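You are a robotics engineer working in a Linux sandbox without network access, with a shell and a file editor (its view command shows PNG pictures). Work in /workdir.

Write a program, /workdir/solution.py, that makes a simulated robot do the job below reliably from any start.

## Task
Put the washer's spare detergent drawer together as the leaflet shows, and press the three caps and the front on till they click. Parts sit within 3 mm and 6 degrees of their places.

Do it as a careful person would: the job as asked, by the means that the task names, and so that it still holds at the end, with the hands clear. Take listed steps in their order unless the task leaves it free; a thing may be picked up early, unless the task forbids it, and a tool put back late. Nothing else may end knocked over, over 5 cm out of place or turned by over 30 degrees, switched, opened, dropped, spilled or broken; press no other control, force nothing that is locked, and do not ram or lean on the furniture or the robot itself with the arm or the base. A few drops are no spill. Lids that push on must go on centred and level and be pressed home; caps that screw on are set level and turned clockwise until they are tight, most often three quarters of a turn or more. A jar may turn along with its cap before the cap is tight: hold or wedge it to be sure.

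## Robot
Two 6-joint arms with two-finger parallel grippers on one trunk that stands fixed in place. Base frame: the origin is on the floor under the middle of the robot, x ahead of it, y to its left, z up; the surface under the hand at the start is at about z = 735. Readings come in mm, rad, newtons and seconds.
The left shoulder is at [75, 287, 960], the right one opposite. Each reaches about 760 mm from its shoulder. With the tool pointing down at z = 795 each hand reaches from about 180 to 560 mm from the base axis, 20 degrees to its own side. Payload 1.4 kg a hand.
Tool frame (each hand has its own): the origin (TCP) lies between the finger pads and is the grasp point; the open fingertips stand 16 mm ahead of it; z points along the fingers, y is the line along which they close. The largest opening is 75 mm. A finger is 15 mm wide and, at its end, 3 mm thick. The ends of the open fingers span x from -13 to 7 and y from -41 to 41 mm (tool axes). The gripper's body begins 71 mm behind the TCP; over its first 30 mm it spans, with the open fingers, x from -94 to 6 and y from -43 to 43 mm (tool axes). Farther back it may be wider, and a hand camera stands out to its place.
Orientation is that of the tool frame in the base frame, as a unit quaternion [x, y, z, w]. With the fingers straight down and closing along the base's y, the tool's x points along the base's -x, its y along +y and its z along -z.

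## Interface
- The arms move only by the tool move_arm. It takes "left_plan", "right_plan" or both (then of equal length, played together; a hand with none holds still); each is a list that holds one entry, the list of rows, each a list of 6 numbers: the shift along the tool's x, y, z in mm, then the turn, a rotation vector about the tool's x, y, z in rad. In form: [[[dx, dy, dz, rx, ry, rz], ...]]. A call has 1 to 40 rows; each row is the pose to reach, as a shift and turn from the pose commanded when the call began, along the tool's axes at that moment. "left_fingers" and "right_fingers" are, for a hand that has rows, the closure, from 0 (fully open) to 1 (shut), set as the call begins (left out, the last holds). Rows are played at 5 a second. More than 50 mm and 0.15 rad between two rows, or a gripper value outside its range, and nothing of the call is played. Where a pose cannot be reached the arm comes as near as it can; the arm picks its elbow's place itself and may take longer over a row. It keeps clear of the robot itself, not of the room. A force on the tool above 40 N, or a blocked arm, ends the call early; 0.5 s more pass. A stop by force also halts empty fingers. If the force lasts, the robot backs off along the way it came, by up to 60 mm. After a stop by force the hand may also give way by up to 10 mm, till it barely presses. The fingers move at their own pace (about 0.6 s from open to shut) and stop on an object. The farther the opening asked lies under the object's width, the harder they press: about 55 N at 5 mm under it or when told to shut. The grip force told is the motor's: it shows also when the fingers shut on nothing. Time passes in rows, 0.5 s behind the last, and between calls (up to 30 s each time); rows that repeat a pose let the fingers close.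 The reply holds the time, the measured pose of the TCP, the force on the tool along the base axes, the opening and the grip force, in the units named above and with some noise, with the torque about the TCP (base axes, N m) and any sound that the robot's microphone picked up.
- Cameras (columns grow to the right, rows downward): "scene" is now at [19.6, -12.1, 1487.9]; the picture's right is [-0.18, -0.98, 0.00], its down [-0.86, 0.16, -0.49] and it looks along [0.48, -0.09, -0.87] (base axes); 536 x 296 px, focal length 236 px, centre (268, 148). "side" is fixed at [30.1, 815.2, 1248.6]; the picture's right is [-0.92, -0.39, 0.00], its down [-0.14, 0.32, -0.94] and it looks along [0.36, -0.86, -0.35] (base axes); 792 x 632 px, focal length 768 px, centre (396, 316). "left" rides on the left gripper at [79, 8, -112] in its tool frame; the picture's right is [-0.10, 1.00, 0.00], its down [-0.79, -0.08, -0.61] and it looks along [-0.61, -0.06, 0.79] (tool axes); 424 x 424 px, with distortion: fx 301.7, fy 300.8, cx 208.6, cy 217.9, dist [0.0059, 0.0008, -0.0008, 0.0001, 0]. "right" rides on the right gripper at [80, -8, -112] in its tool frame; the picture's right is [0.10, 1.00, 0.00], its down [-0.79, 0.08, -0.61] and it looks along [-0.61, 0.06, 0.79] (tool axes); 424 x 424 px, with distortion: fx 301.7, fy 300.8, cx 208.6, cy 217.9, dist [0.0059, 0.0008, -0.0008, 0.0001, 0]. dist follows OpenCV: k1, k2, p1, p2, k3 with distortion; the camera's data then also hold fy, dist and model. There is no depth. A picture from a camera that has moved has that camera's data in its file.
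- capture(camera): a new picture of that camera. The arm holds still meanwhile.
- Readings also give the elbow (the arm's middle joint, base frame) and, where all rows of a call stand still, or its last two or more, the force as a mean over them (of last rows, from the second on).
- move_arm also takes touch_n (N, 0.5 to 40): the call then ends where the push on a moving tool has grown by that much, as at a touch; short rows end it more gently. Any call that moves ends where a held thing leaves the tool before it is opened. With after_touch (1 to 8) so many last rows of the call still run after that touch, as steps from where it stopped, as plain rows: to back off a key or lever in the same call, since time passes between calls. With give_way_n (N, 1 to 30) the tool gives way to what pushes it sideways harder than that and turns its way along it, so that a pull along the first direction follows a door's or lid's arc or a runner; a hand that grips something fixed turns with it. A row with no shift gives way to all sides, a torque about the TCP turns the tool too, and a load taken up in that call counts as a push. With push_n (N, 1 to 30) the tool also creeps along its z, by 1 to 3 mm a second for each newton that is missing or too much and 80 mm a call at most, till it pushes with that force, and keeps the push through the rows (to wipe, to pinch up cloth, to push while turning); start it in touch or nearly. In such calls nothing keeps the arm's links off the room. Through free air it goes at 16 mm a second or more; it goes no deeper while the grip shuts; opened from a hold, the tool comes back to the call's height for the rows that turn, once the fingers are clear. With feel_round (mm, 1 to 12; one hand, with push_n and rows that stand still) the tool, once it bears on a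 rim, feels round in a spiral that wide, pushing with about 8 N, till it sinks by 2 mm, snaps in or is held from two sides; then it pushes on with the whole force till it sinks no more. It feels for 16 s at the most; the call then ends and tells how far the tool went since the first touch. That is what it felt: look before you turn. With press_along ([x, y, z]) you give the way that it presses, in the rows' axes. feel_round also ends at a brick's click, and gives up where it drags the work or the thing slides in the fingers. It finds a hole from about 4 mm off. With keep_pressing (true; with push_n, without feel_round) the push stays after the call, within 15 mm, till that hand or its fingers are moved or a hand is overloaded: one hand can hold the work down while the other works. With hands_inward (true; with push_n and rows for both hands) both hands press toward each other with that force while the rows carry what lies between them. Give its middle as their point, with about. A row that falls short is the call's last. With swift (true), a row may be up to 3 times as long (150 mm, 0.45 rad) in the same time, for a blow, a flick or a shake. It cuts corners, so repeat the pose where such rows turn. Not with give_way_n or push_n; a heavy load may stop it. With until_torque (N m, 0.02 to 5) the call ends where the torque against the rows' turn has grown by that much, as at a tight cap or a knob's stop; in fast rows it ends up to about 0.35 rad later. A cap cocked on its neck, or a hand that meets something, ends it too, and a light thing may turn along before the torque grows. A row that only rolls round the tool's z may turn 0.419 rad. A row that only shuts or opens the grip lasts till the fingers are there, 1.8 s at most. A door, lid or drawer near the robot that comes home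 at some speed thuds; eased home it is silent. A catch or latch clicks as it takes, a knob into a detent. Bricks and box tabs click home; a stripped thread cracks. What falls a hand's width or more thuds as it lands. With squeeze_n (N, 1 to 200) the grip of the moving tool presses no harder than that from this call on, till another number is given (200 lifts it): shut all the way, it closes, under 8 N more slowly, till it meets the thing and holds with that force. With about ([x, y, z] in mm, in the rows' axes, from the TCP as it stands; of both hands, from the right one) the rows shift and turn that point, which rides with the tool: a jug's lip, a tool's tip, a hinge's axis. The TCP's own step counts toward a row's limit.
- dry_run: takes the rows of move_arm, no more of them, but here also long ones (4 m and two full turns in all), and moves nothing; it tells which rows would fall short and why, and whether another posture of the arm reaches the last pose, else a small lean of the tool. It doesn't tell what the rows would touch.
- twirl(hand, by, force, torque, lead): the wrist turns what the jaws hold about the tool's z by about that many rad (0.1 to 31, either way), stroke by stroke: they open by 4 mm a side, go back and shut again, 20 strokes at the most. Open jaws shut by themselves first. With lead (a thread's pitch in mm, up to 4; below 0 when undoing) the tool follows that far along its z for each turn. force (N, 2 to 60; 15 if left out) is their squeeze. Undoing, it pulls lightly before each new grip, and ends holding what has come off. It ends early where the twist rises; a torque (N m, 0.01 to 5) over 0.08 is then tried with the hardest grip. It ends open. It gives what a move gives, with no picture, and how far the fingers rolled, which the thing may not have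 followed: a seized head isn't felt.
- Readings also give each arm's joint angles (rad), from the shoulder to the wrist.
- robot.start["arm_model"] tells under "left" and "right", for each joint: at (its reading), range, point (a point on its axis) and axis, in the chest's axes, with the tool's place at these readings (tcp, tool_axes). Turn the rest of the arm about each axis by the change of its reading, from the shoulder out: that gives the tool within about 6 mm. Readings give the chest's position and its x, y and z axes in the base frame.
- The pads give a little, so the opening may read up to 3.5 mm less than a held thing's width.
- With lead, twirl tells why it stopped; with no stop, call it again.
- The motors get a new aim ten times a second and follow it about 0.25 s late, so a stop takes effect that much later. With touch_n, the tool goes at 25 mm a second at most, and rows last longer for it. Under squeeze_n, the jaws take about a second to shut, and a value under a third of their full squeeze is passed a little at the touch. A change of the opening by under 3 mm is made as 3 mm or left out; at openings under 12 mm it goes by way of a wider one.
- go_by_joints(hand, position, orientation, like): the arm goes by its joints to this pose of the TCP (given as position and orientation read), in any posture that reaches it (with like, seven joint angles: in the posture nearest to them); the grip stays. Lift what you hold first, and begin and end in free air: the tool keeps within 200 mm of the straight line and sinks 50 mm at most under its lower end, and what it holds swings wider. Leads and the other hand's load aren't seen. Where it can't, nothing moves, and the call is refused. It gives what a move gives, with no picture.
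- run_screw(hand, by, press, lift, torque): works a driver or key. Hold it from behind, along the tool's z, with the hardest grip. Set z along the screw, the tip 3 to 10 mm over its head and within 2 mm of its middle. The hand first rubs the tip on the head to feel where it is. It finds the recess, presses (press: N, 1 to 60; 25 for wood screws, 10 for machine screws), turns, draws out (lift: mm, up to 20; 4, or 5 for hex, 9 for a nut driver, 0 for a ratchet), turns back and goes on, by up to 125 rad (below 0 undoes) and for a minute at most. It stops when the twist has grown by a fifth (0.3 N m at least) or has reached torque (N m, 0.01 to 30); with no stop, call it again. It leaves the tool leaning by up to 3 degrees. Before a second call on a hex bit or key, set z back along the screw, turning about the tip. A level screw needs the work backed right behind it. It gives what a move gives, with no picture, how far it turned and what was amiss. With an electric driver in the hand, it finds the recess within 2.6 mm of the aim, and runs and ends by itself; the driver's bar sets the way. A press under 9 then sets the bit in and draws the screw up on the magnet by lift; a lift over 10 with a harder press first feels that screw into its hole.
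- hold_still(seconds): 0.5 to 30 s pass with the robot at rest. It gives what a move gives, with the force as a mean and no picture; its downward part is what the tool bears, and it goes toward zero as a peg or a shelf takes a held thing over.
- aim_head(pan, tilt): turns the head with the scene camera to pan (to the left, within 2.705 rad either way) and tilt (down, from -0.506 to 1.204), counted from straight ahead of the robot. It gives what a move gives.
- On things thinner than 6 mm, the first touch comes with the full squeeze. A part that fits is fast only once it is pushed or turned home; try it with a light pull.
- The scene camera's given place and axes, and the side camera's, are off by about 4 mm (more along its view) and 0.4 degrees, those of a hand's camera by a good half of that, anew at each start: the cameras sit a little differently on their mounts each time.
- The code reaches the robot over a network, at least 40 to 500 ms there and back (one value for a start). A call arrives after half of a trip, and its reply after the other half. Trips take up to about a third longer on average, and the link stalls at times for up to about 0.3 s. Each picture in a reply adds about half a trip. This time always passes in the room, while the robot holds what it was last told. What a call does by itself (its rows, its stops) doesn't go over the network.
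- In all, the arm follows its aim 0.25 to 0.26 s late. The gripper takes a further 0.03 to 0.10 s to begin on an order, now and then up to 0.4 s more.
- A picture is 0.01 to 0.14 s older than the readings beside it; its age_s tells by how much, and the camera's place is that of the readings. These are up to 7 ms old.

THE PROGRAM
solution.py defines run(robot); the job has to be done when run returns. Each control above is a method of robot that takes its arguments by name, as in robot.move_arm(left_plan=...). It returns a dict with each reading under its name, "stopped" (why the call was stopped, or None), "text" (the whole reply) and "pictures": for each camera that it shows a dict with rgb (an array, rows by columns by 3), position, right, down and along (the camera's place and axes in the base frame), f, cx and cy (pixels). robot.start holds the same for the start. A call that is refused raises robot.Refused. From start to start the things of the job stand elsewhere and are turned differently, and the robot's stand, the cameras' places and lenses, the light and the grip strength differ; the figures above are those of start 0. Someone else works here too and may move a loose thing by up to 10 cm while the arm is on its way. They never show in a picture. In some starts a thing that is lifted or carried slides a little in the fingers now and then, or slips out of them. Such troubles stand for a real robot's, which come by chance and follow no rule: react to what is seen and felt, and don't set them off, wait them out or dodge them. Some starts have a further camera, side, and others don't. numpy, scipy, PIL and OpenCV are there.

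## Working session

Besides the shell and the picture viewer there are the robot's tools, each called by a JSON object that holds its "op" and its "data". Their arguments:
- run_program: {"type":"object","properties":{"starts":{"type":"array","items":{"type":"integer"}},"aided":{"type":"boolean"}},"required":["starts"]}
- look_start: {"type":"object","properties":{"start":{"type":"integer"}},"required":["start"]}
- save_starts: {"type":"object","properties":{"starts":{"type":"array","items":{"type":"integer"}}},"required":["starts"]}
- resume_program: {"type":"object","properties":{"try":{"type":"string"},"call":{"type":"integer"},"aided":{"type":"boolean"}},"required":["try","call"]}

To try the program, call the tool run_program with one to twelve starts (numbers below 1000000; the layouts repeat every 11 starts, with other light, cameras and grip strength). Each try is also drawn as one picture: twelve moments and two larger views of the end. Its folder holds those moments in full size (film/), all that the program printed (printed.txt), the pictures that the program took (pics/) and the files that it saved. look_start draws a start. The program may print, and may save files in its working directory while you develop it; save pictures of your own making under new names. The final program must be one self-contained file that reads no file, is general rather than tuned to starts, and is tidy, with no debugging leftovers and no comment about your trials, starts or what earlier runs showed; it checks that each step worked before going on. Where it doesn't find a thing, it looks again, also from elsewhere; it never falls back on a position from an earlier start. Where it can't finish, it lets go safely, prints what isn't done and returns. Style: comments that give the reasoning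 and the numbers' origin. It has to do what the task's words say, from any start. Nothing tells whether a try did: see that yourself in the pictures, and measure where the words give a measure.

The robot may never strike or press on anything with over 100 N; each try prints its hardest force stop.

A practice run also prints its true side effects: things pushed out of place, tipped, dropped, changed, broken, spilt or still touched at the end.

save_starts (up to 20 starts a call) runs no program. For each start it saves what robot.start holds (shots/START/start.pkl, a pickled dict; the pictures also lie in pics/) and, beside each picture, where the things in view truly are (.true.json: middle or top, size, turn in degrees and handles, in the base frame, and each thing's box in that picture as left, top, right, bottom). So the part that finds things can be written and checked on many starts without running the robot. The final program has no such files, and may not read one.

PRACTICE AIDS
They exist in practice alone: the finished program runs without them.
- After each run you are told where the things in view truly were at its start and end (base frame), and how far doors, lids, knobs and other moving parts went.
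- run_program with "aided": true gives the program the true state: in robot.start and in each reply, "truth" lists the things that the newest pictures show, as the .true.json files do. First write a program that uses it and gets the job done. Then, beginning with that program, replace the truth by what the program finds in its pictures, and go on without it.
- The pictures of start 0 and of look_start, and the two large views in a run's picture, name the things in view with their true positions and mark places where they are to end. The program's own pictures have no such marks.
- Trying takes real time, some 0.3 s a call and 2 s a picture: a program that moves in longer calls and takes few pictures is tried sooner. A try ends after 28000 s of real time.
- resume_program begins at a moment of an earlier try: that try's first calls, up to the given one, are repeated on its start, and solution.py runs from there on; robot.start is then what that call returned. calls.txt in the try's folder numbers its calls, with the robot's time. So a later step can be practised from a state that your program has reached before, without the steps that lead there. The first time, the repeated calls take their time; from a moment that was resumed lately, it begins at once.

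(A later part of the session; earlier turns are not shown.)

```bash
cd /workdir; ls; ls src dev runs | head -100; wc -l src/*; cat src/10_geom.py src/20_shape.py src/25_parts.py
```

```text
dev
m.png
m0.png
m1.png
m_scene.png
m_side.png
pics
runs
shots
solution.py
src
start0
tl.py
y.png
z.png
dev:
cal4.pkl
camposes.pkl
camposes.py
colG.pkl
colfit.py
colstat.pkl
colstat.py
data.py
fit0.py
fit_0.pkl
fit_1.pkl
fit_10.pkl
fit_12.pkl
fit_15.pkl
fit_2.pkl
fit_3.pkl
fit_5.pkl
fit_6.pkl
fit_7.pkl
fit_8.pkl
fit_9.pkl
front.pkl
ins.pkl
kin0.py
kin1.py
lag.py
lib.py
lib2.py
m_cap.py
m_div.py
m_finger.py
m_front.py
m_ins.py
m_shell.py
m_shell2.py
mont.py
o0.txt
o1.txt
parts0.py
shellC.pkl
shellfit.pkl
t.py
t2.py
t3.py
t_col.py
t_hand.py
t_head.py
x1.py
x2.py
x3.py
x4.py
x5.py

runs:
002_start4
003_start4
004_start4
005_start4
006_start13
006_start4
006_start7
007_start4
008_start0
008_start1
008_start10
008_start12
008_start15
008_start2
008_start3
008_start5
008_start6
008_start7
008_start8
008_start9

src:
10_geom.py
20_shape.py
25_parts.py
30_view.py
40_belief.py
50_arm.py
60_things.py
  100 src/10_geom.py
   73 src/20_shape.py
   44 src/25_parts.py
  193 src/30_view.py
   86 src/40_belief.py
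  253 src/50_arm.py
  299 src/60_things.py
 1048 total
import itertools
from collections import namedtuple
from functools import cached_property, lru_cache

import cv2
import numpy as np
from numpy.lib.stride_tricks import sliding_window_view
from scipy.linalg import block_diag
from scipy.spatial import ConvexHull
from scipy.spatial.transform import Rotation

cv2.setNumThreads(1)

# ---------------------------------------------------------------- geometry
# Poses are 4 x 4 matrices in mm; all helpers take stacks of them as well.

DEG = np.pi / 180
EYE = np.eye(3)
DOWN = np.diag([-1., 1., -1.])      # tool axes with the fingers straight down
norm = np.linalg.norm


def turn(v):
    """Rotation matrices of rotation vectors (Rodrigues' formula)."""
    v = np.asarray(v, float)
    a = norm(v, axis=-1)[..., None, None] / np.pi
    k = np.zeros(v.shape + (3,))
    k[..., (2, 0, 1), (1, 2, 0)] = v
    k[..., (1, 2, 0), (2, 0, 1)] = -v
    return EYE + np.sinc(a) * k + 0.5 * np.sinc(a / 2) ** 2 * k @ k


def rx(angle):
    return turn(np.multiply.outer(angle, EYE[0]))


def ry(angle):
    return turn(np.multiply.outer(angle, EYE[1]))


def rz(angle):
    return turn(np.multiply.outer(angle, EYE[2]))


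def frame(axes=EYE, place=(0, 0, 0)):
    pose = np.zeros(np.broadcast_shapes(np.shape(axes)[:-2], np.shape(place)[:-1]) + (4, 4))
    pose[..., :3, :3], pose[..., :3, 3], pose[..., 3, 3] = axes, place, 1
    return pose


def shift(x=0., y=0., z=0.):
    return frame(place=(x, y, z))


def inverse(pose):
    axes = np.swapaxes(pose[..., :3, :3], -1, -2)
    return frame(axes, -(axes @ pose[..., :3, 3:])[..., 0])


def carry(pose, points):
    """Points (n x 3) given in `pose`, expressed in its parent."""
    return points @ np.swapaxes(pose[..., :3, :3], -1, -2) + pose[..., None, :3, 3]


def to_pose(step):
    """Pose of a six-vector: shift, then rotation vector."""
    step = np.asarray(step, float)
    return frame(turn(step[..., 3:]), step[..., :3])


def to_step(pose):
    spin = Rotation.from_matrix(pose[..., :3, :3].reshape(-1, 3, 3)).as_rotvec()
    return np.concatenate([pose[..., :3, 3], spin.reshape(pose.shape[:-2] + (3,))], -1)


def adjoint(pose):
    """Maps a small step in `pose` to the same motion as a step in its parent."""
    out = np.kron(np.eye(2), pose[:3, :3])
    out[:3, 3:] = np.cross(pose[:3, 3], pose[:3, :3].T).T
    return out


def between(a, b, share):
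    """Poses on the straight way from a to b."""
    return a @ to_pose(np.multiply.outer(share, to_step(inverse(a) @ b)))


def unit(v):
    return v / np.maximum(norm(v, axis=-1, keepdims=True), 1e-9)


def align(a, b):
    """The smallest rotation that turns direction a into direction b."""
    axis = np.cross(a, b)
    return turn(unit(axis) * np.arctan2(norm(axis), np.dot(a, b)))


def grid(*axes):
    """All combinations of the given values, one array for each axis."""
    return [a.ravel() for a in np.meshgrid(*axes, indexing='ij')]


# ------------------------------------------------------------------ shapes

COLOURS = TABLE, WOOD, WHITE, GREY, GREEN, YELLOW, BLUE = range(7)


def box(x0, x1, y0, y1, z0, z1):
    return np.transpose(grid((x0, x1), (y0, y1), (z0, z1))).astype(float)


def drum(radius, z0, z1):
    """An upright cylinder as a prism of 24 sides, true to 0.4 % of its radius."""
    angle, z = grid(np.arange(24) * 15 * DEG, (z0, z1))
    return np.c_[1.004 * radius * np.c_[np.cos(angle), np.sin(angle)], z]


def chamfered(x0, x1, y0, y1, z0, z1, c):
    """A box with its edges cut off at 45 degrees, to stand for a rounded one."""
    return np.vstack([box(*np.add((x0, x1, y0, y1, z0, z1), np.kron(c * (1 - axis), (1, -1))))
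                      for axis in EYE])


class Shape:
    """A union of convex solids, given as (corners, colour), with points on its edges."""

    def __init__(self, solids, spacing=3., creases=True):
        planes, marks = [], []
        for corners, _ in solids:
            hull = ConvexHull(corners)
            planes.append(np.unique(hull.equations.round(6), axis=0))
            for face, k in itertools.product(range(len(hull.simplices)), range(3)):
                other = hull.neighbors[face, k]
                n1, n2 = hull.equations[[face, other], :3]
                a, b = corners[np.delete(hull.simplices[face], k)]
                if other > face and n1 @ n2 < 0.9999 and norm(b - a) > 1:
                    count = max(1, round(norm(b - a) / spacing))
                    marks += [(a + (i + 0.5) / count * (b - a), (b - a) / count, n1, n2)
                              for i in range(count)]
        self.colours = np.array([colour for _, colour in solids])
        self.planes = np.vstack(planes).astype(np.float32)
        self.first = np.cumsum([0] + [len(p) for p in planes[:-1]])
        corners = np.vstack([c for c, _ in solids])
        self.corners = corners[ConvexHull(corners).vertices]
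        self.middle = (corners.max(0) + corners.min(0)) / 2
        self.half = np.ptp(corners, axis=0) / 2
        # An edge shows only where both of its faces lie open to the air.
        point, step, n1, n2 = np.swapaxes(marks, 0, 1)
        cosine = (n1 * n2).sum(1, keepdims=True)
        bare = ~(self.holds(point + 0.1 * (n1 + unit(cosine * n1 - n2)))
                 | self.holds(point + 0.1 * (n2 + unit(cosine * n2 - n1))))
        self.point, self.step, self.n1, self.n2 = point[bare], step[bare], n1[bare], n2[bare]
        self.sharp = (cosine[bare, 0] < 0.5) & creases

    def holds(self, points):
        depth = points @ self.planes[:, :3].T + self.planes[:, 3]
        return (np.maximum.reduceat(depth, self.first, axis=1) < 0).any(1)

    def hit(self, eye, rays):
        """Where each ray (of length 1) first enters a solid, and that solid's colour."""
        slope = rays.astype(np.float32) @ self.planes[:, :3].T + np.float32(1e-12)
        way = -(self.planes @ np.append(eye, 1).astype(np.float32)) / slope
        enter = np.maximum.reduceat(np.where(slope < 0, way, -np.inf), self.first, axis=1)
        leave = np.minimum.reduceat(np.where(slope > 0, way, np.inf), self.first, axis=1)
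        enter[(leave < enter + 0.2) | (leave < 0)] = np.inf
        return enter.min(1), self.colours[enter.argmin(1)]

    def outline(self, eye):
        """Numbers of the edge points in sight; a round side shows only at its rim."""
        rays = self.point - eye
        a, b = (rays * self.n1).sum(1) < 0, (rays * self.n2).sum(1) < 0
        seen = np.nonzero(np.where(self.sharp, a | b, a != b))[0]
        return seen[self.hit(eye, unit(rays[seen]))[0] > norm(rays[seen], axis=1) - 1]


# The parts' sizes were measured by fitting these solids to hand-camera pictures.
# Each has its origin in the middle of its underside.

POCKETS = {GREEN: -81., YELLOW: -6., BLUE: 69.}     # x in the shell, told by the floor labels
SLOTS = -54.2, 30.
FLOOR = 3.


def shell_solids():
    walls = [(-120, 120, -62.5, 62.5, 0, FLOOR), (-119, 108, -1, 2, 1, 35)]
    walls += [(-120, 120, y, y + 3, 0, 35) for y in (-62.5, 59.5)]
    walls += [(x, x + 3, -62.5, 62.5, 0, 35) for x in (-120, 117)]
    walls += [(x, x + 3, 1, 61, 1, 35) for x in (-45, 30, 105)]
    walls += [(x + side * 2.4, x + side * 4.4, y, y + 4.6, 1, 31.6)
              for x in SLOTS for side in (-1, 1) for y in (-60.5, -4.6)]
    labels = [(box(x - 30, x + 30, 8.75, 52.75, 1, 3.35), colour) for colour, x in POCKETS.items()]
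    return [(box(*wall), WHITE) for wall in walls] + labels


def insert_solids(colour):
    solids = [box(-35.2, 35.2, -28, 28, 0, 3), drum(10, 1, 5.5), drum(4.5, 1, 38.8)]
    solids += [box(-35.2, 35.2, side * 25.2, side * 28, 0, 45.7) for side in (-1, 1)]
    solids += [box(side * 32.4, side * 35.2, -28, 28, 0, 45.7) for side in (-1, 1)]
    return [(solid, colour) for solid in solids]


def cap_solids(colour):
    return [(drum(8.75, 0, 39), colour), (drum(11.8, 38.5, 41.8), colour)]


def front_solids():
    body = [(-1.6, 13.3, -71.7, 71.7, 0, 52.7), (-13.3, 13.3, -71.7, 71.7, 34, 52.7),
            (-13.3, -6.5, -52, 52, 21.5, 35)]
    body += [(-13.3, 13.3, side * 63.9, side * 71.7, 0, 52.7) for side in (-1, 1)]
    return [(box(*part), WHITE) for part in body] + [
        (box(-4.1, 5.5, -60.3, 60.3, 52, 53), GREY), (chamfered(9, 20.7, -45, 45, 29.2, 38.8, 2), GREY)]


DIVIDER = [(box(-1.35, 1.35, -28.4, 28.4, 0, 31.7), GREY), (box(-1.35, 1.35, -14.7, 14.7, 1, 55.9), GREY)]
STAND = [(box(*part), WOOD) for side in (-1, 1) for part in (
    (side * 2.4, side * 7, -34.1, 34.1, 0, 11.5), (-7, 7, side * 29.3, side * 34.1, 0, 11.5))]
BOARD = [(box(-380, 380, -117.5, 117.5, 0, 9), WOOD)]
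```

```bash
cd /workdir; cat src/30_view.py src/40_belief.py
```

```text
# ---------------------------------------------------------------- pictures

# For each colour: mean, spread and correlations of log(red/green), log(blue/green) and
# log(green), sampled from the cameras' pictures under varied light.
PALETTE = np.array([
    [-.04, -.17, 5.24, .026, .031, .15, -.3, -.1, .6], [.13, -.28, 5.30, .05, .065, .17, -.8, -.8, .6],
    [.06, -.10, 5.29, .033, .048, .20, -.7, -.5, .6], [.11, -.15, 4.75, .045, .05, .22, -.7, -.5, .4],
    [-.48, -.51, 4.80, .18, .12, .35, .8, .3, .3], [.22, -1.11, 5.0, .075, .31, .33, -.66, -.84, .36],
    [-.34, .32, 4.65, .13, .105, .33, -.86, .5, -.7]]).reshape(-1, 3, 3)
ALIKE = np.eye(len(COLOURS), dtype=np.float32)
ALIKE[WHITE, GREY] = 0.5    # white in shadow looks grey
BEARINGS = 10               # edge directions that the search tells apart
SCATTER = np.outer(np.arange(400), (0.754878, 0.569840)) % 1    # spread evenly over a square


def camera_pose(picture):
    axes = np.transpose([picture['right'], picture['down'], picture['along']])
    return frame(Rotation.from_matrix(axes).as_matrix(), picture['position'])


def blur(image, sigma):
    return cv2.GaussianBlur(image, (0, 0), sigma)


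class View:
    """One picture with its lens. `free` marks the pixels that the robot doesn't cover.

    Poses are in the camera's frame; `others` are (shape, pose) of things that may hide one.
    """

    def __init__(self, picture, camera=None):
        self.camera = camera
        self.focal = np.array([picture['f'], picture.get('fy', picture['f'])])
        self.centre = np.array([picture['cx'], picture['cy']]) - 0.5
        self.lens = picture.get('dist', np.zeros(5))
        self.image = blur(picture['rgb'].astype(np.float32), 0.5)
        self.size = np.array(self.image.shape[1::-1])
        self.free = np.ones(self.image.shape[:2], np.uint8)

    def project(self, points):
        """Pixels of points (OpenCV's lens model)."""
        k1, k2, p1, p2 = self.lens[:4]
        flat = np.clip(points[..., :2] / np.maximum(points[..., 2:], 1), -3, 3)
        r2 = (flat * flat).sum(-1, keepdims=True)
        flat = flat * (1 + k1 * r2 + k2 * r2 * r2 + 2 * flat @ [[p2], [p1]]) + r2 * [p2, p1]
        return flat * self.focal + self.centre

    def ray(self, pixels):
        rays = np.insert((pixels - self.centre) / self.focal, 2, 1, axis=-1)
        rays[..., :2] += (pixels - self.project(rays)) / self.focal
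        return unit(rays)

    def read(self, image, pixels):
        u, v = np.moveaxis(np.clip(pixels, 0, self.size - 1).round().astype(int), -1, 0)
        return image[..., v, u]

    def shows(self, pixels):
        return ((pixels > 3) & (pixels < self.size - 4)).all(-1) & (self.read(self.free, pixels) > 0)

    def silhouette(self, corners, pose):
        mask = np.zeros_like(self.free)
        outline = cv2.convexHull(self.project(carry(pose, corners)).round().astype(np.int32))
        return cv2.fillConvexPoly(mask, outline, 1)

    @cached_property
    def colours(self):
        """For each colour, the chance that a pixel has it (Student's t, 5 degrees of freedom)."""
        logs = np.log(self.image + 20) @ np.float32([[1, 0, 0], [-1, -1, 1], [0, 1, 0]])
        chances = []
        for mean, spread, (a, b, c) in PALETTE:
            root = np.linalg.cholesky(np.outer(spread, spread) * [[1, a, b], [a, 1, c], [b, c, 1]])
            far = (logs - np.float32(mean)) @ np.float32(np.linalg.inv(root).T)
            chances.append((1 + (far * far).sum(-1) / 5) ** -4 / np.float32(root.diagonal().prod()))
        # The added 1 stands for all colours that aren't in the palette.
        return np.array(chances) / (sum(chances) + 1) * self.free

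    @cached_property
    def contours(self):
        """For each direction, how much of an edge (0 to 1) runs by a pixel."""
        du, dv = (cv2.Sobel(self.image, -1, *order, scale=1 / 8) for order in ((1, 0), (0, 1)))
        uu, uv, vv = (du * du).sum(-1), (du * dv).sum(-1), (dv * dv).sum(-1)
        maps = []
        for angle in np.arange(BEARINGS) * np.pi / BEARINGS:
            c, s = float(np.cos(angle)), float(np.sin(angle))
            across = np.abs(c * c * uu + 2 * c * s * uv + s * s * vv)
            clean = np.sqrt(across) - 1.5 * np.sqrt(np.abs(uu + vv - across))
            maps.append(blur(np.clip(clean / 12, 0, 1) * self.free, 0.8))
        return np.array(maps)

    def unhidden(self, points, others):
        clear = np.ones(len(points), bool)
        for other, where in others:
            way = other.hit(inverse(where)[:3, 3], unit(points) @ where[:3, :3])[0]
            clear &= way > norm(points, axis=1) - 3
        return clear

    def edges(self, shape, pose, others=()):
        """Points, lengths, pixels and picture normals of the shape's edges in sight."""
        seen = shape.outline(inverse(pose)[:3, 3])
        points = carry(pose, shape.point[seen])
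        pixels = self.project(points)
        along = self.project(points + unit(shape.step[seen]) @ pose[:3, :3].T) - pixels
        # An edge that points at the camera has no direction in the picture.
        keep = self.shows(pixels) & (norm(along, axis=1) * points[:, 2] > 0.3 * self.focal[0])
        keep[keep] = self.unhidden(points[keep], others)
        normals = unit(along[keep])[:, ::-1] * (-1, 1)
        return shape.point[seen[keep]], norm(shape.step[seen[keep]], axis=1), pixels[keep], normals

    def faces(self, shape, pose, others=()):
        """Pixels spread over the shape's faces in sight, their colours, and the share in sight."""
        outline = self.project(carry(pose, shape.corners))
        pixels = outline.min(0) + SCATTER * np.ptp(outline, axis=0)
        rays = self.ray(pixels)
        way, colours = shape.hit(inverse(pose)[:3, 3], rays @ pose[:3, :3])
        keep = np.isfinite(way) & self.shows(pixels)
        keep[keep] = self.unhidden(rays[keep] * way[keep, None], others)
        return pixels[keep], colours[keep], keep.sum() / max(np.isfinite(way).sum(), 1)

    def agreement(self, shape, pose, others=(), colours=None):
        """How well (0 to 1) the picture has the shape's colours where the shape would be."""
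        pixels, wanted, _ = self.faces(shape, pose, others)
        chances = self.read(self.colours if colours is None else colours, pixels)
        return (chances.T * ALIKE[wanted]).sum() / max(len(pixels), 1)

    def slide(self, shape, poses, reach, others=(), colours=None):
        """Slides each pose over the picture, by up to `reach` pixels, to where its colours
        and edges suit best. Gives (score, pose), the best first."""
        stride = 1 + reach // 20
        reach -= reach % stride
        colours = np.tensordot(ALIKE, self.colours if colours is None else colours, 1)
        maps = np.pad(np.concatenate([colours, self.contours]), ((0, 0), (reach, reach), (reach, reach)))
        windows = sliding_window_view(maps, (2 * reach + 1,) * 2, (1, 2))[..., ::stride, ::stride]
        found = []
        for pose in poses:
            _, _, rims, normals = self.edges(shape, pose, others)
            pixels, wanted, _ = self.faces(shape, pose, others)
            if min(len(rims), len(pixels)) < 6:
                continue
            bearings = np.round(np.arctan2(*normals.T[::-1]) / np.pi * BEARINGS).astype(int) % BEARINGS
            score = sum(windows[(layers, *spots.round().astype(int).T[::-1])].mean(0)
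                        for layers, spots in ((wanted, pixels), (len(COLOURS) + bearings, rims)))
            move = np.array(np.unravel_index(score.argmax(), score.shape))[::-1] * stride - reach
            # Turned about the camera, a shape keeps its looks.
            swing = align(self.ray(pixels.mean(0)), self.ray(pixels.mean(0) + move))
            found.append((score.max(), frame(swing) @ pose))
        return sorted(found, key=lambda entry: -entry[0])

    def match(self, pixels, normals, reach):
        """The nearest strong edge across each point: its offset in pixels and a weight."""
        steps = np.arange(-reach - 1.5, reach + 1.6, 0.5)
        lines = pixels[:, None] + steps[:, None] * normals[:, None]
        profile = 0
        for aside in (-1, 0, 1):
            where = (lines + aside * normals[:, None, ::-1] * (1, -1)).astype(np.float32)
            profile += cv2.remap(self.image, where, None, cv2.INTER_CUBIC,
                                 borderMode=cv2.BORDER_REPLICATE) / 3
        slope = norm(profile[:, 2:] - profile[:, :-2], axis=2)
        before, here, after = slope[:, :-2], slope[:, 1:-1], slope[:, 2:]
        # Grain gives slopes of up to 4 levels a pixel; 20 is a plain edge.
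        strength = np.where((here > before) & (here >= after) & (here > 4), np.minimum(here / 20, 1), 0)
        offset = steps[2:-2] + 0.25 * (before - after) / np.minimum(before - 2 * here + after, -1e-6)
        best = (strength * np.exp(-0.5 * (steps[2:-2] / (0.6 * reach)) ** 2)).argmax(1)
        rows = np.arange(len(best))
        return np.where(strength[rows, best] > 0, offset[rows, best], 0), strength[rows, best]

    def fit(self, shape, pose, guess, spread, others=(), reaches=(4, 3, 2, 2)):
        """Pulls a shape's edges onto the picture's, held by `guess` with covariance `spread`.

        Gives the pose, the share of edges that match and the edges' information matrix.
        """
        hold = np.linalg.inv(spread)
        for reach in reaches:
            points, lengths, pixels, normals = self.edges(shape, pose, others)
            if len(points) < 6:
                return guess, 0., np.zeros((6, 6))
            offset, strength = self.match(pixels, normals, reach)
            target = pixels + offset[:, None] * normals
            for _ in range(3):
                seen = carry(pose, points)
                miss = ((self.project(seen) - target) * normals).sum(1)
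                pull = np.c_[normals, -(normals * seen[:, :2]).sum(1) / seen[:, 2]]
                pull = pull * self.focal[0] / seen[:, 2:] @ pose[:3, :3]
                slope = np.c_[pull, np.cross(points, pull)]
                # Neighbours err alike: 6 pixels of edge count as one reading good to 0.6.
                weight = (strength * np.minimum(lengths * self.focal[0] / seen[:, 2] / 6, 1)
                          / 0.6 ** 2 / (1 + (miss / (0.3 * reach)) ** 2))
                information = slope.T @ (slope * weight[:, None])
                pose = pose @ to_pose(-np.linalg.solve(
                    information + hold, slope.T @ (weight * miss) + hold @ to_step(inverse(guess) @ pose)))
        share = (strength * np.exp(-0.5 * (miss / 0.7) ** 2)) @ lengths / lengths.sum()
        return pose, share, information


# ------------------------------------------------------------------ belief

def spreads(shifts, degrees):
    """Standard deviations of a pose, from mm and degrees."""
    return np.r_[np.ones(3) * shifts, np.ones(3) * degrees * DEG]


class Belief:
    """One Kalman filter over the errors of the arms and cameras and the poses of the things.

    The readings are off by up to 2 cm and 7 degrees and the fits leave under 1 mm, so
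    everything is aimed by what the cameras see; the filter carries that from look to look.
    """

    def __init__(self):
        self.covariance = np.zeros((0, 0))
        self.members = []

    def enrol(self, member, spread):
        first = len(self.covariance)
        self.covariance = block_diag(self.covariance, np.diag(spread ** 2))
        self.members.append(member)
        return np.arange(first, first + len(spread))

    def loosen(self, entries, covariance, afresh=False):
        if afresh:
            self.covariance[entries] = self.covariance[:, entries] = 0
        self.covariance[np.ix_(entries, entries)] += covariance

    def learn(self, slope, spread, step, information):
        """Takes in a fit that moved a pose by `step` from its forecast (covariance `spread`)."""
        gain = self.covariance @ slope.T @ np.linalg.inv(spread)
        left = np.linalg.inv(information + np.linalg.inv(spread))
        self.covariance -= gain @ (spread - left) @ gain.T
        self.covariance = (self.covariance + self.covariance.T) / 2
        for member in self.members:
            member.correct(gain[member.entries] @ step)


class Node:
    """A pose that rides on a parent: an arm, another node, or None for the room."""

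    def __init__(self, belief, parent=None, local=frame(), spread=np.zeros(6)):
        self.belief, self.parent, self.local = belief, parent, local
        self.entries = belief.enrol(self, spread)

    @property
    def pose(self):
        return self.parent.pose @ self.local if self.parent else self.local

    def slope(self):
        """How a small step of this pose depends on the filter's entries."""
        own = np.eye(len(self.belief.covariance))[self.entries]
        return own + adjoint(inverse(self.local)) @ self.parent.slope() if self.parent else own

    def correct(self, step):
        self.local = self.local @ to_pose(step)

    def seen_from(self, other):
        """This pose in another's frame, and its slope."""
        if other is None:
            return self.pose, self.slope()
        pose = inverse(other.pose) @ self.pose
        return pose, self.slope() - adjoint(inverse(pose)) @ other.slope()

    def attach(self, parent, symmetry=frame()):
        """Goes over to another parent, or to other axes of a symmetric thing, without moving."""
        pose, slope = self.seen_from(parent)
        change = np.eye(slope.shape[1])
        change[self.entries] = adjoint(inverse(symmetry)) @ slope
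        self.belief.covariance = change @ self.belief.covariance @ change.T
        self.parent, self.local = parent, pose @ symmetry

    def noise(self, spread, local=None):
        """Covariance of this pose for spreads given along the parent's axes."""
        axes = np.kron(np.eye(2), (self.local if local is None else local)[:3, :3])
        return axes.T @ np.diag(spread ** 2) @ axes

    def loosen(self, spread):
        self.belief.loosen(self.entries, self.noise(spread))

    def put(self, parent, local, spread):
        self.parent, self.local = parent, local
        self.belief.loosen(self.entries, self.noise(spread), afresh=True)
```

```bash
cd /workdir; cat src/50_arm.py
```

```text
# -------------------------------------------------------------------- arms
# Joints: azimuth, shoulder, elbow, wrist pitch, wrist side, roll. The lengths (mm) are
# those of robot.start['arm_model'].

UPPER_ARM, FOREARM, WRIST, BEND = 264., 252.24, 74., 0.24017
TCP = np.array([44., 0, 166.2])                 # from the wrist's centre, in the tool's axes
HIGH = np.array([0, 0, 1.75, 1.25, 0, 0])       # hand drawn in, 26 cm over the table
STIFFNESS = np.array([80., 80, 80, 10, 10, 10]) * 1000      # N mm / rad, from presses on the table
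APPROACH = np.array([1, 1, 1, 1, 1, 1])         # the way that each joint turns in a fine approach
FULL_WIDTH = 75.

# A finger's cuts along the tool's z: (z, least x, thickness), from its outline in the pictures.
FINGER = np.array([(16, -6.2, 2.7), (-10.5, -27, 7.5), (-34, -50, 17.3), (-60, -95, 28)])


class Trouble(Exception):
    """A step didn't go as planned."""


def finger_solids(width):
    solids = []
    for side in (-1, 1):
        cuts = [box(x, 5.5, side * width / 2, side * (width / 2 + thick), z, z)[::2] for z, x, thick in FINGER]
        solids += [(np.vstack(pair), GREY) for pair in zip(cuts, cuts[1:])]
    return solids


def densify(way):
    """Joint angles along a way, at most 3 degrees apart."""
    parts = [np.linspace(a, b, 2 + int(np.abs(b - a).max() / (3 * DEG)))[1:] for a, b in zip(way, way[1:])]
    return np.vstack([way[0], *parts])


def link_angles(q):
    """How far the upper arm, the forearm and the wrist lean from upright."""
    return np.cumsum(q[..., 1:4], -1) - (0, BEND, 0)


def weight_torque(q):
    """Torque of the arm's weight on each joint (N m), for links of 1.5, 1.0 and 0.9 kg."""
    lean = link_angles(q)
    torque = np.zeros(q.shape)
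    torque[..., 3:0:-1] = np.cumsum((np.sin(lean) * (7.9, 4.5, 1.4))[..., ::-1], -1)
    torque[..., 4] = -0.5 * np.sin(q[..., 4]) * np.cos(lean[..., 2])
    return torque


def friction(q):
    """How far each joint trails its command while it moves (measured in free moves)."""
    return ((0.28, 0.37, 0.7, 0.55, 0.75, 0.65) + np.abs(weight_torque(q)) * (0, 0.1, 0.05, 0.3, 0.2, 0)) * DEG


class Arm:
    """An arm's kinematics, its errors and its plain moves.

    The errors are five sets of six: joint offsets, sag under weight, a shift and turn of
    the hand along the room's axes, gear play, and what each move adds by chance. Their
    spreads come from comparing readings with pictures of the shell from many sides.
    """
    OFFSET, SAG, DRIFT, PLAY, CHANCE = np.arange(30).reshape(5, 6)
    SPREAD = np.r_[np.array([.6, 1.2, .9, 2.2, 1, 2.4, 0, .1, .1, .1, .1, 0]) * DEG,
                   spreads((6, 3, 4), (.7, .4, .4)), np.full(6, .08 * DEG), np.full(6, .04 * DEG)]

    def __init__(self, robot, side, belief):
        self.robot, self.side, self.belief = robot, side, belief
        left = side == 'left'
        self.base = np.array([60, 300 if left else -300, 960.])
        self.signs = np.array([-1, 1, 1, 1, 1, -1] if left else [1, 1, 1, 1, -1, 1])
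        self.limits = np.sort(self.from_readings(np.transpose(robot.start['arm_model'][side]['range'])), 0)
        self.parking = HIGH + (85 * DEG * np.sign(self.base[1]), 0, 0, 0, 0, 0)
        self.reply = robot.start
        self.command = self.read_pose()
        self.heading = np.zeros(6)      # the way that each joint moved last
        self.trim = np.zeros(6)         # what the last fine approach needed beyond friction()
        self.error = np.zeros(30)
        self.error[self.PLAY[0]] = -0.15 * DEG
        self.entries = belief.enrol(self, self.SPREAD)
        mount = inverse(self.command) @ camera_pose(robot.start['pictures'][side])
        self.camera = Node(belief, self, mount, spreads(2.5, 0.25))
        self.held = None

    def from_readings(self, angles):
        """The third of the seven readings is a dummy; the side joint reads 90 degrees when straight."""
        return (np.delete(angles, 2, -1) - (0, 0, 0, 0, np.pi / 2, 0)) * self.signs

    def read_pose(self):
        axes = Rotation.from_quat(self.reply[self.side + '_orientation']).as_matrix()
        return frame(axes, self.reply[self.side + '_position'])

    @property
    def q(self):
        return self.from_readings(self.reply[self.side + '_joint angles'])

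    @property
    def width(self):
        return self.reply[self.side + '_width']

    def forward(self, q):
        """The tool's pose as it is read at these joint angles."""
        lean = link_angles(q)
        out = 20 + np.sin(lean) @ (UPPER_ARM, FOREARM, WRIST)
        up = np.cos(lean) @ (UPPER_ARM, FOREARM, WRIST)
        axes = rz(q[..., 0]) @ ry(lean[..., 2] - np.pi) @ rx(q[..., 4]) @ DOWN @ rz(q[..., 5])
        wrist = np.stack([out * np.cos(q[..., 0]), out * np.sin(q[..., 0]), up], -1)
        return frame(axes, self.base + wrist + axes @ TCP)

    def backward(self, pose):
        """Joint angles that read as this pose; out of reach, the elbow comes out straight."""
        x, y, z = np.moveaxis(pose[..., :3, 3] - pose[..., :3, :3] @ TCP - self.base, -1, 0)
        azimuth = np.arctan2(y, x)
        axes = rz(-azimuth) @ pose[..., :3, :3]
        lean = np.arctan2(axes[..., 0, 2], axes[..., 2, 2]) % (2 * np.pi)
        out, up = np.hypot(x, y) - 20 - WRIST * np.sin(lean), z - WRIST * np.cos(lean)
        cosine = (out ** 2 + up ** 2 - UPPER_ARM ** 2 - FOREARM ** 2) / (2 * UPPER_ARM * FOREARM)
        knee = np.arccos(np.clip(cosine, -1, 1))
        shoulder = np.arctan2(out, up) - np.arctan2(FOREARM * np.sin(knee), UPPER_ARM + FOREARM * np.cos(knee))
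        return np.stack([azimuth, shoulder, knee + BEND, lean - shoulder - knee - BEND,
                         np.arcsin(np.clip(axes[..., 1, 2], -1, 1)),
                         np.arctan2(axes[..., 1, 0], axes[..., 1, 1])], -1)

    def slack(self, q):
        """The angle left to the nearest joint limit, or to an elbow that is nearly straight."""
        to_limits = np.minimum(q - self.limits[0], self.limits[1] - q).min(-1)
        return np.minimum(to_limits, q[..., 2] - BEND - 0.3)

    def joint_error(self, q, error):
        return (error[..., self.OFFSET] + error[..., self.SAG] * weight_torque(q)
                + error[..., self.PLAY] * self.heading + error[..., self.CHANCE])

    def true_pose(self, q, error=None):
        error = self.error if error is None else error
        pose, drift = self.forward(q + self.joint_error(q, error)), error[..., self.DRIFT]
        return frame(turn(drift[..., 3:]) @ pose[..., :3, :3], pose[..., :3, 3] + drift[..., :3])

    def solve(self, pose):
        """The readings at which the tool truly has this pose."""
        drift = self.error[self.DRIFT]
        q = self.backward(frame(turn(-drift[3:]) @ pose[..., :3, :3], pose[..., :3, 3] - drift[:3]))
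        return q - self.joint_error(q - self.joint_error(q, self.error), self.error)

    @property
    def pose(self):
        return self.true_pose(self.q)

    def slope(self):
        slope = np.zeros((6, len(self.belief.covariance)))
        nudged = self.true_pose(self.q, self.error + 1e-5 * np.eye(30))
        slope[:, self.entries] = to_step(inverse(self.pose) @ nudged).T / 1e-5
        return slope

    def correct(self, step):
        self.error = self.error + step

    def note(self, reply):
        """Takes new readings. The error model fits only nearby: it loses 1 mm in 20 degrees."""
        before, self.reply = self.q, reply
        change = self.q - before
        moved = np.abs(change) > 0.25 * DEG
        self.error[self.CHANCE[moved]] = 0
        self.belief.loosen(self.entries[self.CHANCE[moved]], np.diag(self.SPREAD[self.CHANCE[moved]] ** 2), True)
        self.belief.loosen(self.entries[self.DRIFT], np.diag(spreads(1, 0.15) ** 2) * norm(change) / (20 * DEG))
        self.heading = np.where(moved, np.sign(change), self.heading)

    def play(self, rows, width=None, **options):
        """Commands these joint angles one after the other; gives the replies' text."""
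        goals = self.forward(np.asarray(rows))
        poses = []
        for a, b in zip([self.command, *goals], goals):
            # A row may be 50 mm and 0.15 rad long.
            step = to_step(inverse(a) @ b)
            count = 1 + int(max(norm(step[:3]) / 48, norm(step[3:]) / 0.145))
            poses += list(between(a, b, np.arange(1, count + 1) / count))
        if width is not None:
            options[self.side + '_fingers'] = float(np.clip(1 - width / FULL_WIDTH, 0, 1))
        text = ''
        for first in range(0, len(poses), 40):
            part = np.array(poses[first:first + 40])
            plan = to_step(inverse(self.command) @ part).round(5).tolist()
            self.note(self.robot.move_arm(**{self.side + '_plan': [plan]}, **options))
            self.command = part[-1]
            text += self.reply['text']
            REPLY(self)  # DEV
            if self.reply['stopped']:
                self.back_off()
                raise Trouble(f'the {self.side} arm was stopped')
        return text

    def back_off(self):
        """After a stop the command is unknown: rise, and let go_by_joints set it anew."""
        up = 15 * self.read_pose()[2, :3]
        plan = [[*(up * step), 0, 0, 0] for step in (1, 2, 3, 4, 4)]
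        self.note(self.robot.move_arm(**{self.side + '_plan': [np.array(plan).tolist()]}))
        pose = self.read_pose()
        try:
            self.note(self.robot.go_by_joints(hand=self.side, position=pose[:3, 3].tolist(),
                                              orientation=Rotation.from_matrix(pose[:3, :3]).as_quat().tolist(),
                                              like=self.reply[self.side + '_joint angles']))
        except self.robot.Refused:
            pass
        self.command = pose

    def move(self, way, width=None, speed=40.):
        """Goes through these joint angles at `speed` mm a row, leading each joint by its friction."""
        way = densify([self.q, *way])
        poses = self.forward(way)
        steps = to_step(inverse(poses[:-1]) @ poses[1:])
        # 0.003 rad of turn count as one mm of way.
        length = np.cumsum(np.r_[0, np.maximum(norm(steps[:, :3], axis=1), norm(steps[:, 3:], axis=1) / 0.003)])
        count = 2 + int(length[-1] / speed)
        share = np.convolve(np.ones(count) / count, (0.3, 0.4, 0.2, 0.1)).cumsum()      # eased in and out
        rows = np.transpose([np.interp(share * length[-1], length, joint) for joint in way.T])
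        lead = friction(rows) * np.clip(np.diff(rows, axis=0, prepend=way[:1]) / (0.05 * DEG), -1, 1)
        lead[-3:] = lead[-4]
        self.play([*(rows + lead), rows[-1] + lead[-1], rows[-1]], width)

    def line(self, pose, speed=15.):
        self.move(self.solve(between(self.pose, pose, np.linspace(0, 1, 6)[1:])), speed=speed)

    def settle(self, pose, point=np.zeros(3), within=0.8, tries=5):
        """Brings `point` of the tool to its place in `pose`, coming from 2 cm higher up.

        Friction leaves a joint anywhere within a degree of its command, but the same slow
        approach repeats to about 0.5 mm, so it is repeated with what it lacked added.
        """
        for attempt in range(tries):
            goal = self.solve(pose)
            lead = friction(goal) * APPROACH + self.trim
            back = np.outer(0.6 ** np.arange(8), -2.4 * DEG * APPROACH)
            first = goal + back[0] - lead
            self.play([(self.q + first) / 2, first, first, *(goal + back[1:] + lead), goal + lead, goal + lead, goal])
            lacking = self.solve(pose) - self.q
            self.trim = self.trim + np.clip(lacking, -DEG, DEG) * (0.9 if attempt == 0 else 0.6)
            miss = carry(self.pose, point[None])[0] - carry(pose, point[None])[0]
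            LOG('   settle', miss.round(2), (lacking / DEG).round(2))  # DEV
            if norm(miss * (1, 1, 0.4)) < within and np.abs(lacking).max() < 0.5 * DEG:
                break

    def relax(self, width=None, **options):
        """Takes the command back to where the arm is, and sets the fingers."""
        self.play([self.q] * (2 if width is None else 5), width, **options)

    def press(self, force):
        """Pushes straight down with about this force, from a touch; gives the replies' text.

        The wrist is soft, so each joint is commanded ahead by the bend that the force gives it.
        """
        q = self.q
        tips = carry(self.true_pose(q + 1e-5 * np.eye(6)), np.array([[0, 0, FINGER[0, 0]]]))[:, 0]
        levers = (carry(self.pose, np.array([[0, 0, FINGER[0, 0]]])) - tips)[:, 2] / 1e-5
        shares = np.r_[np.linspace(0, 1, 8)[1:], 1, 1, 0.7, 0.4, 0.1, 0]
        return self.play(q + np.outer(shares, force * levers / STIFFNESS))
```

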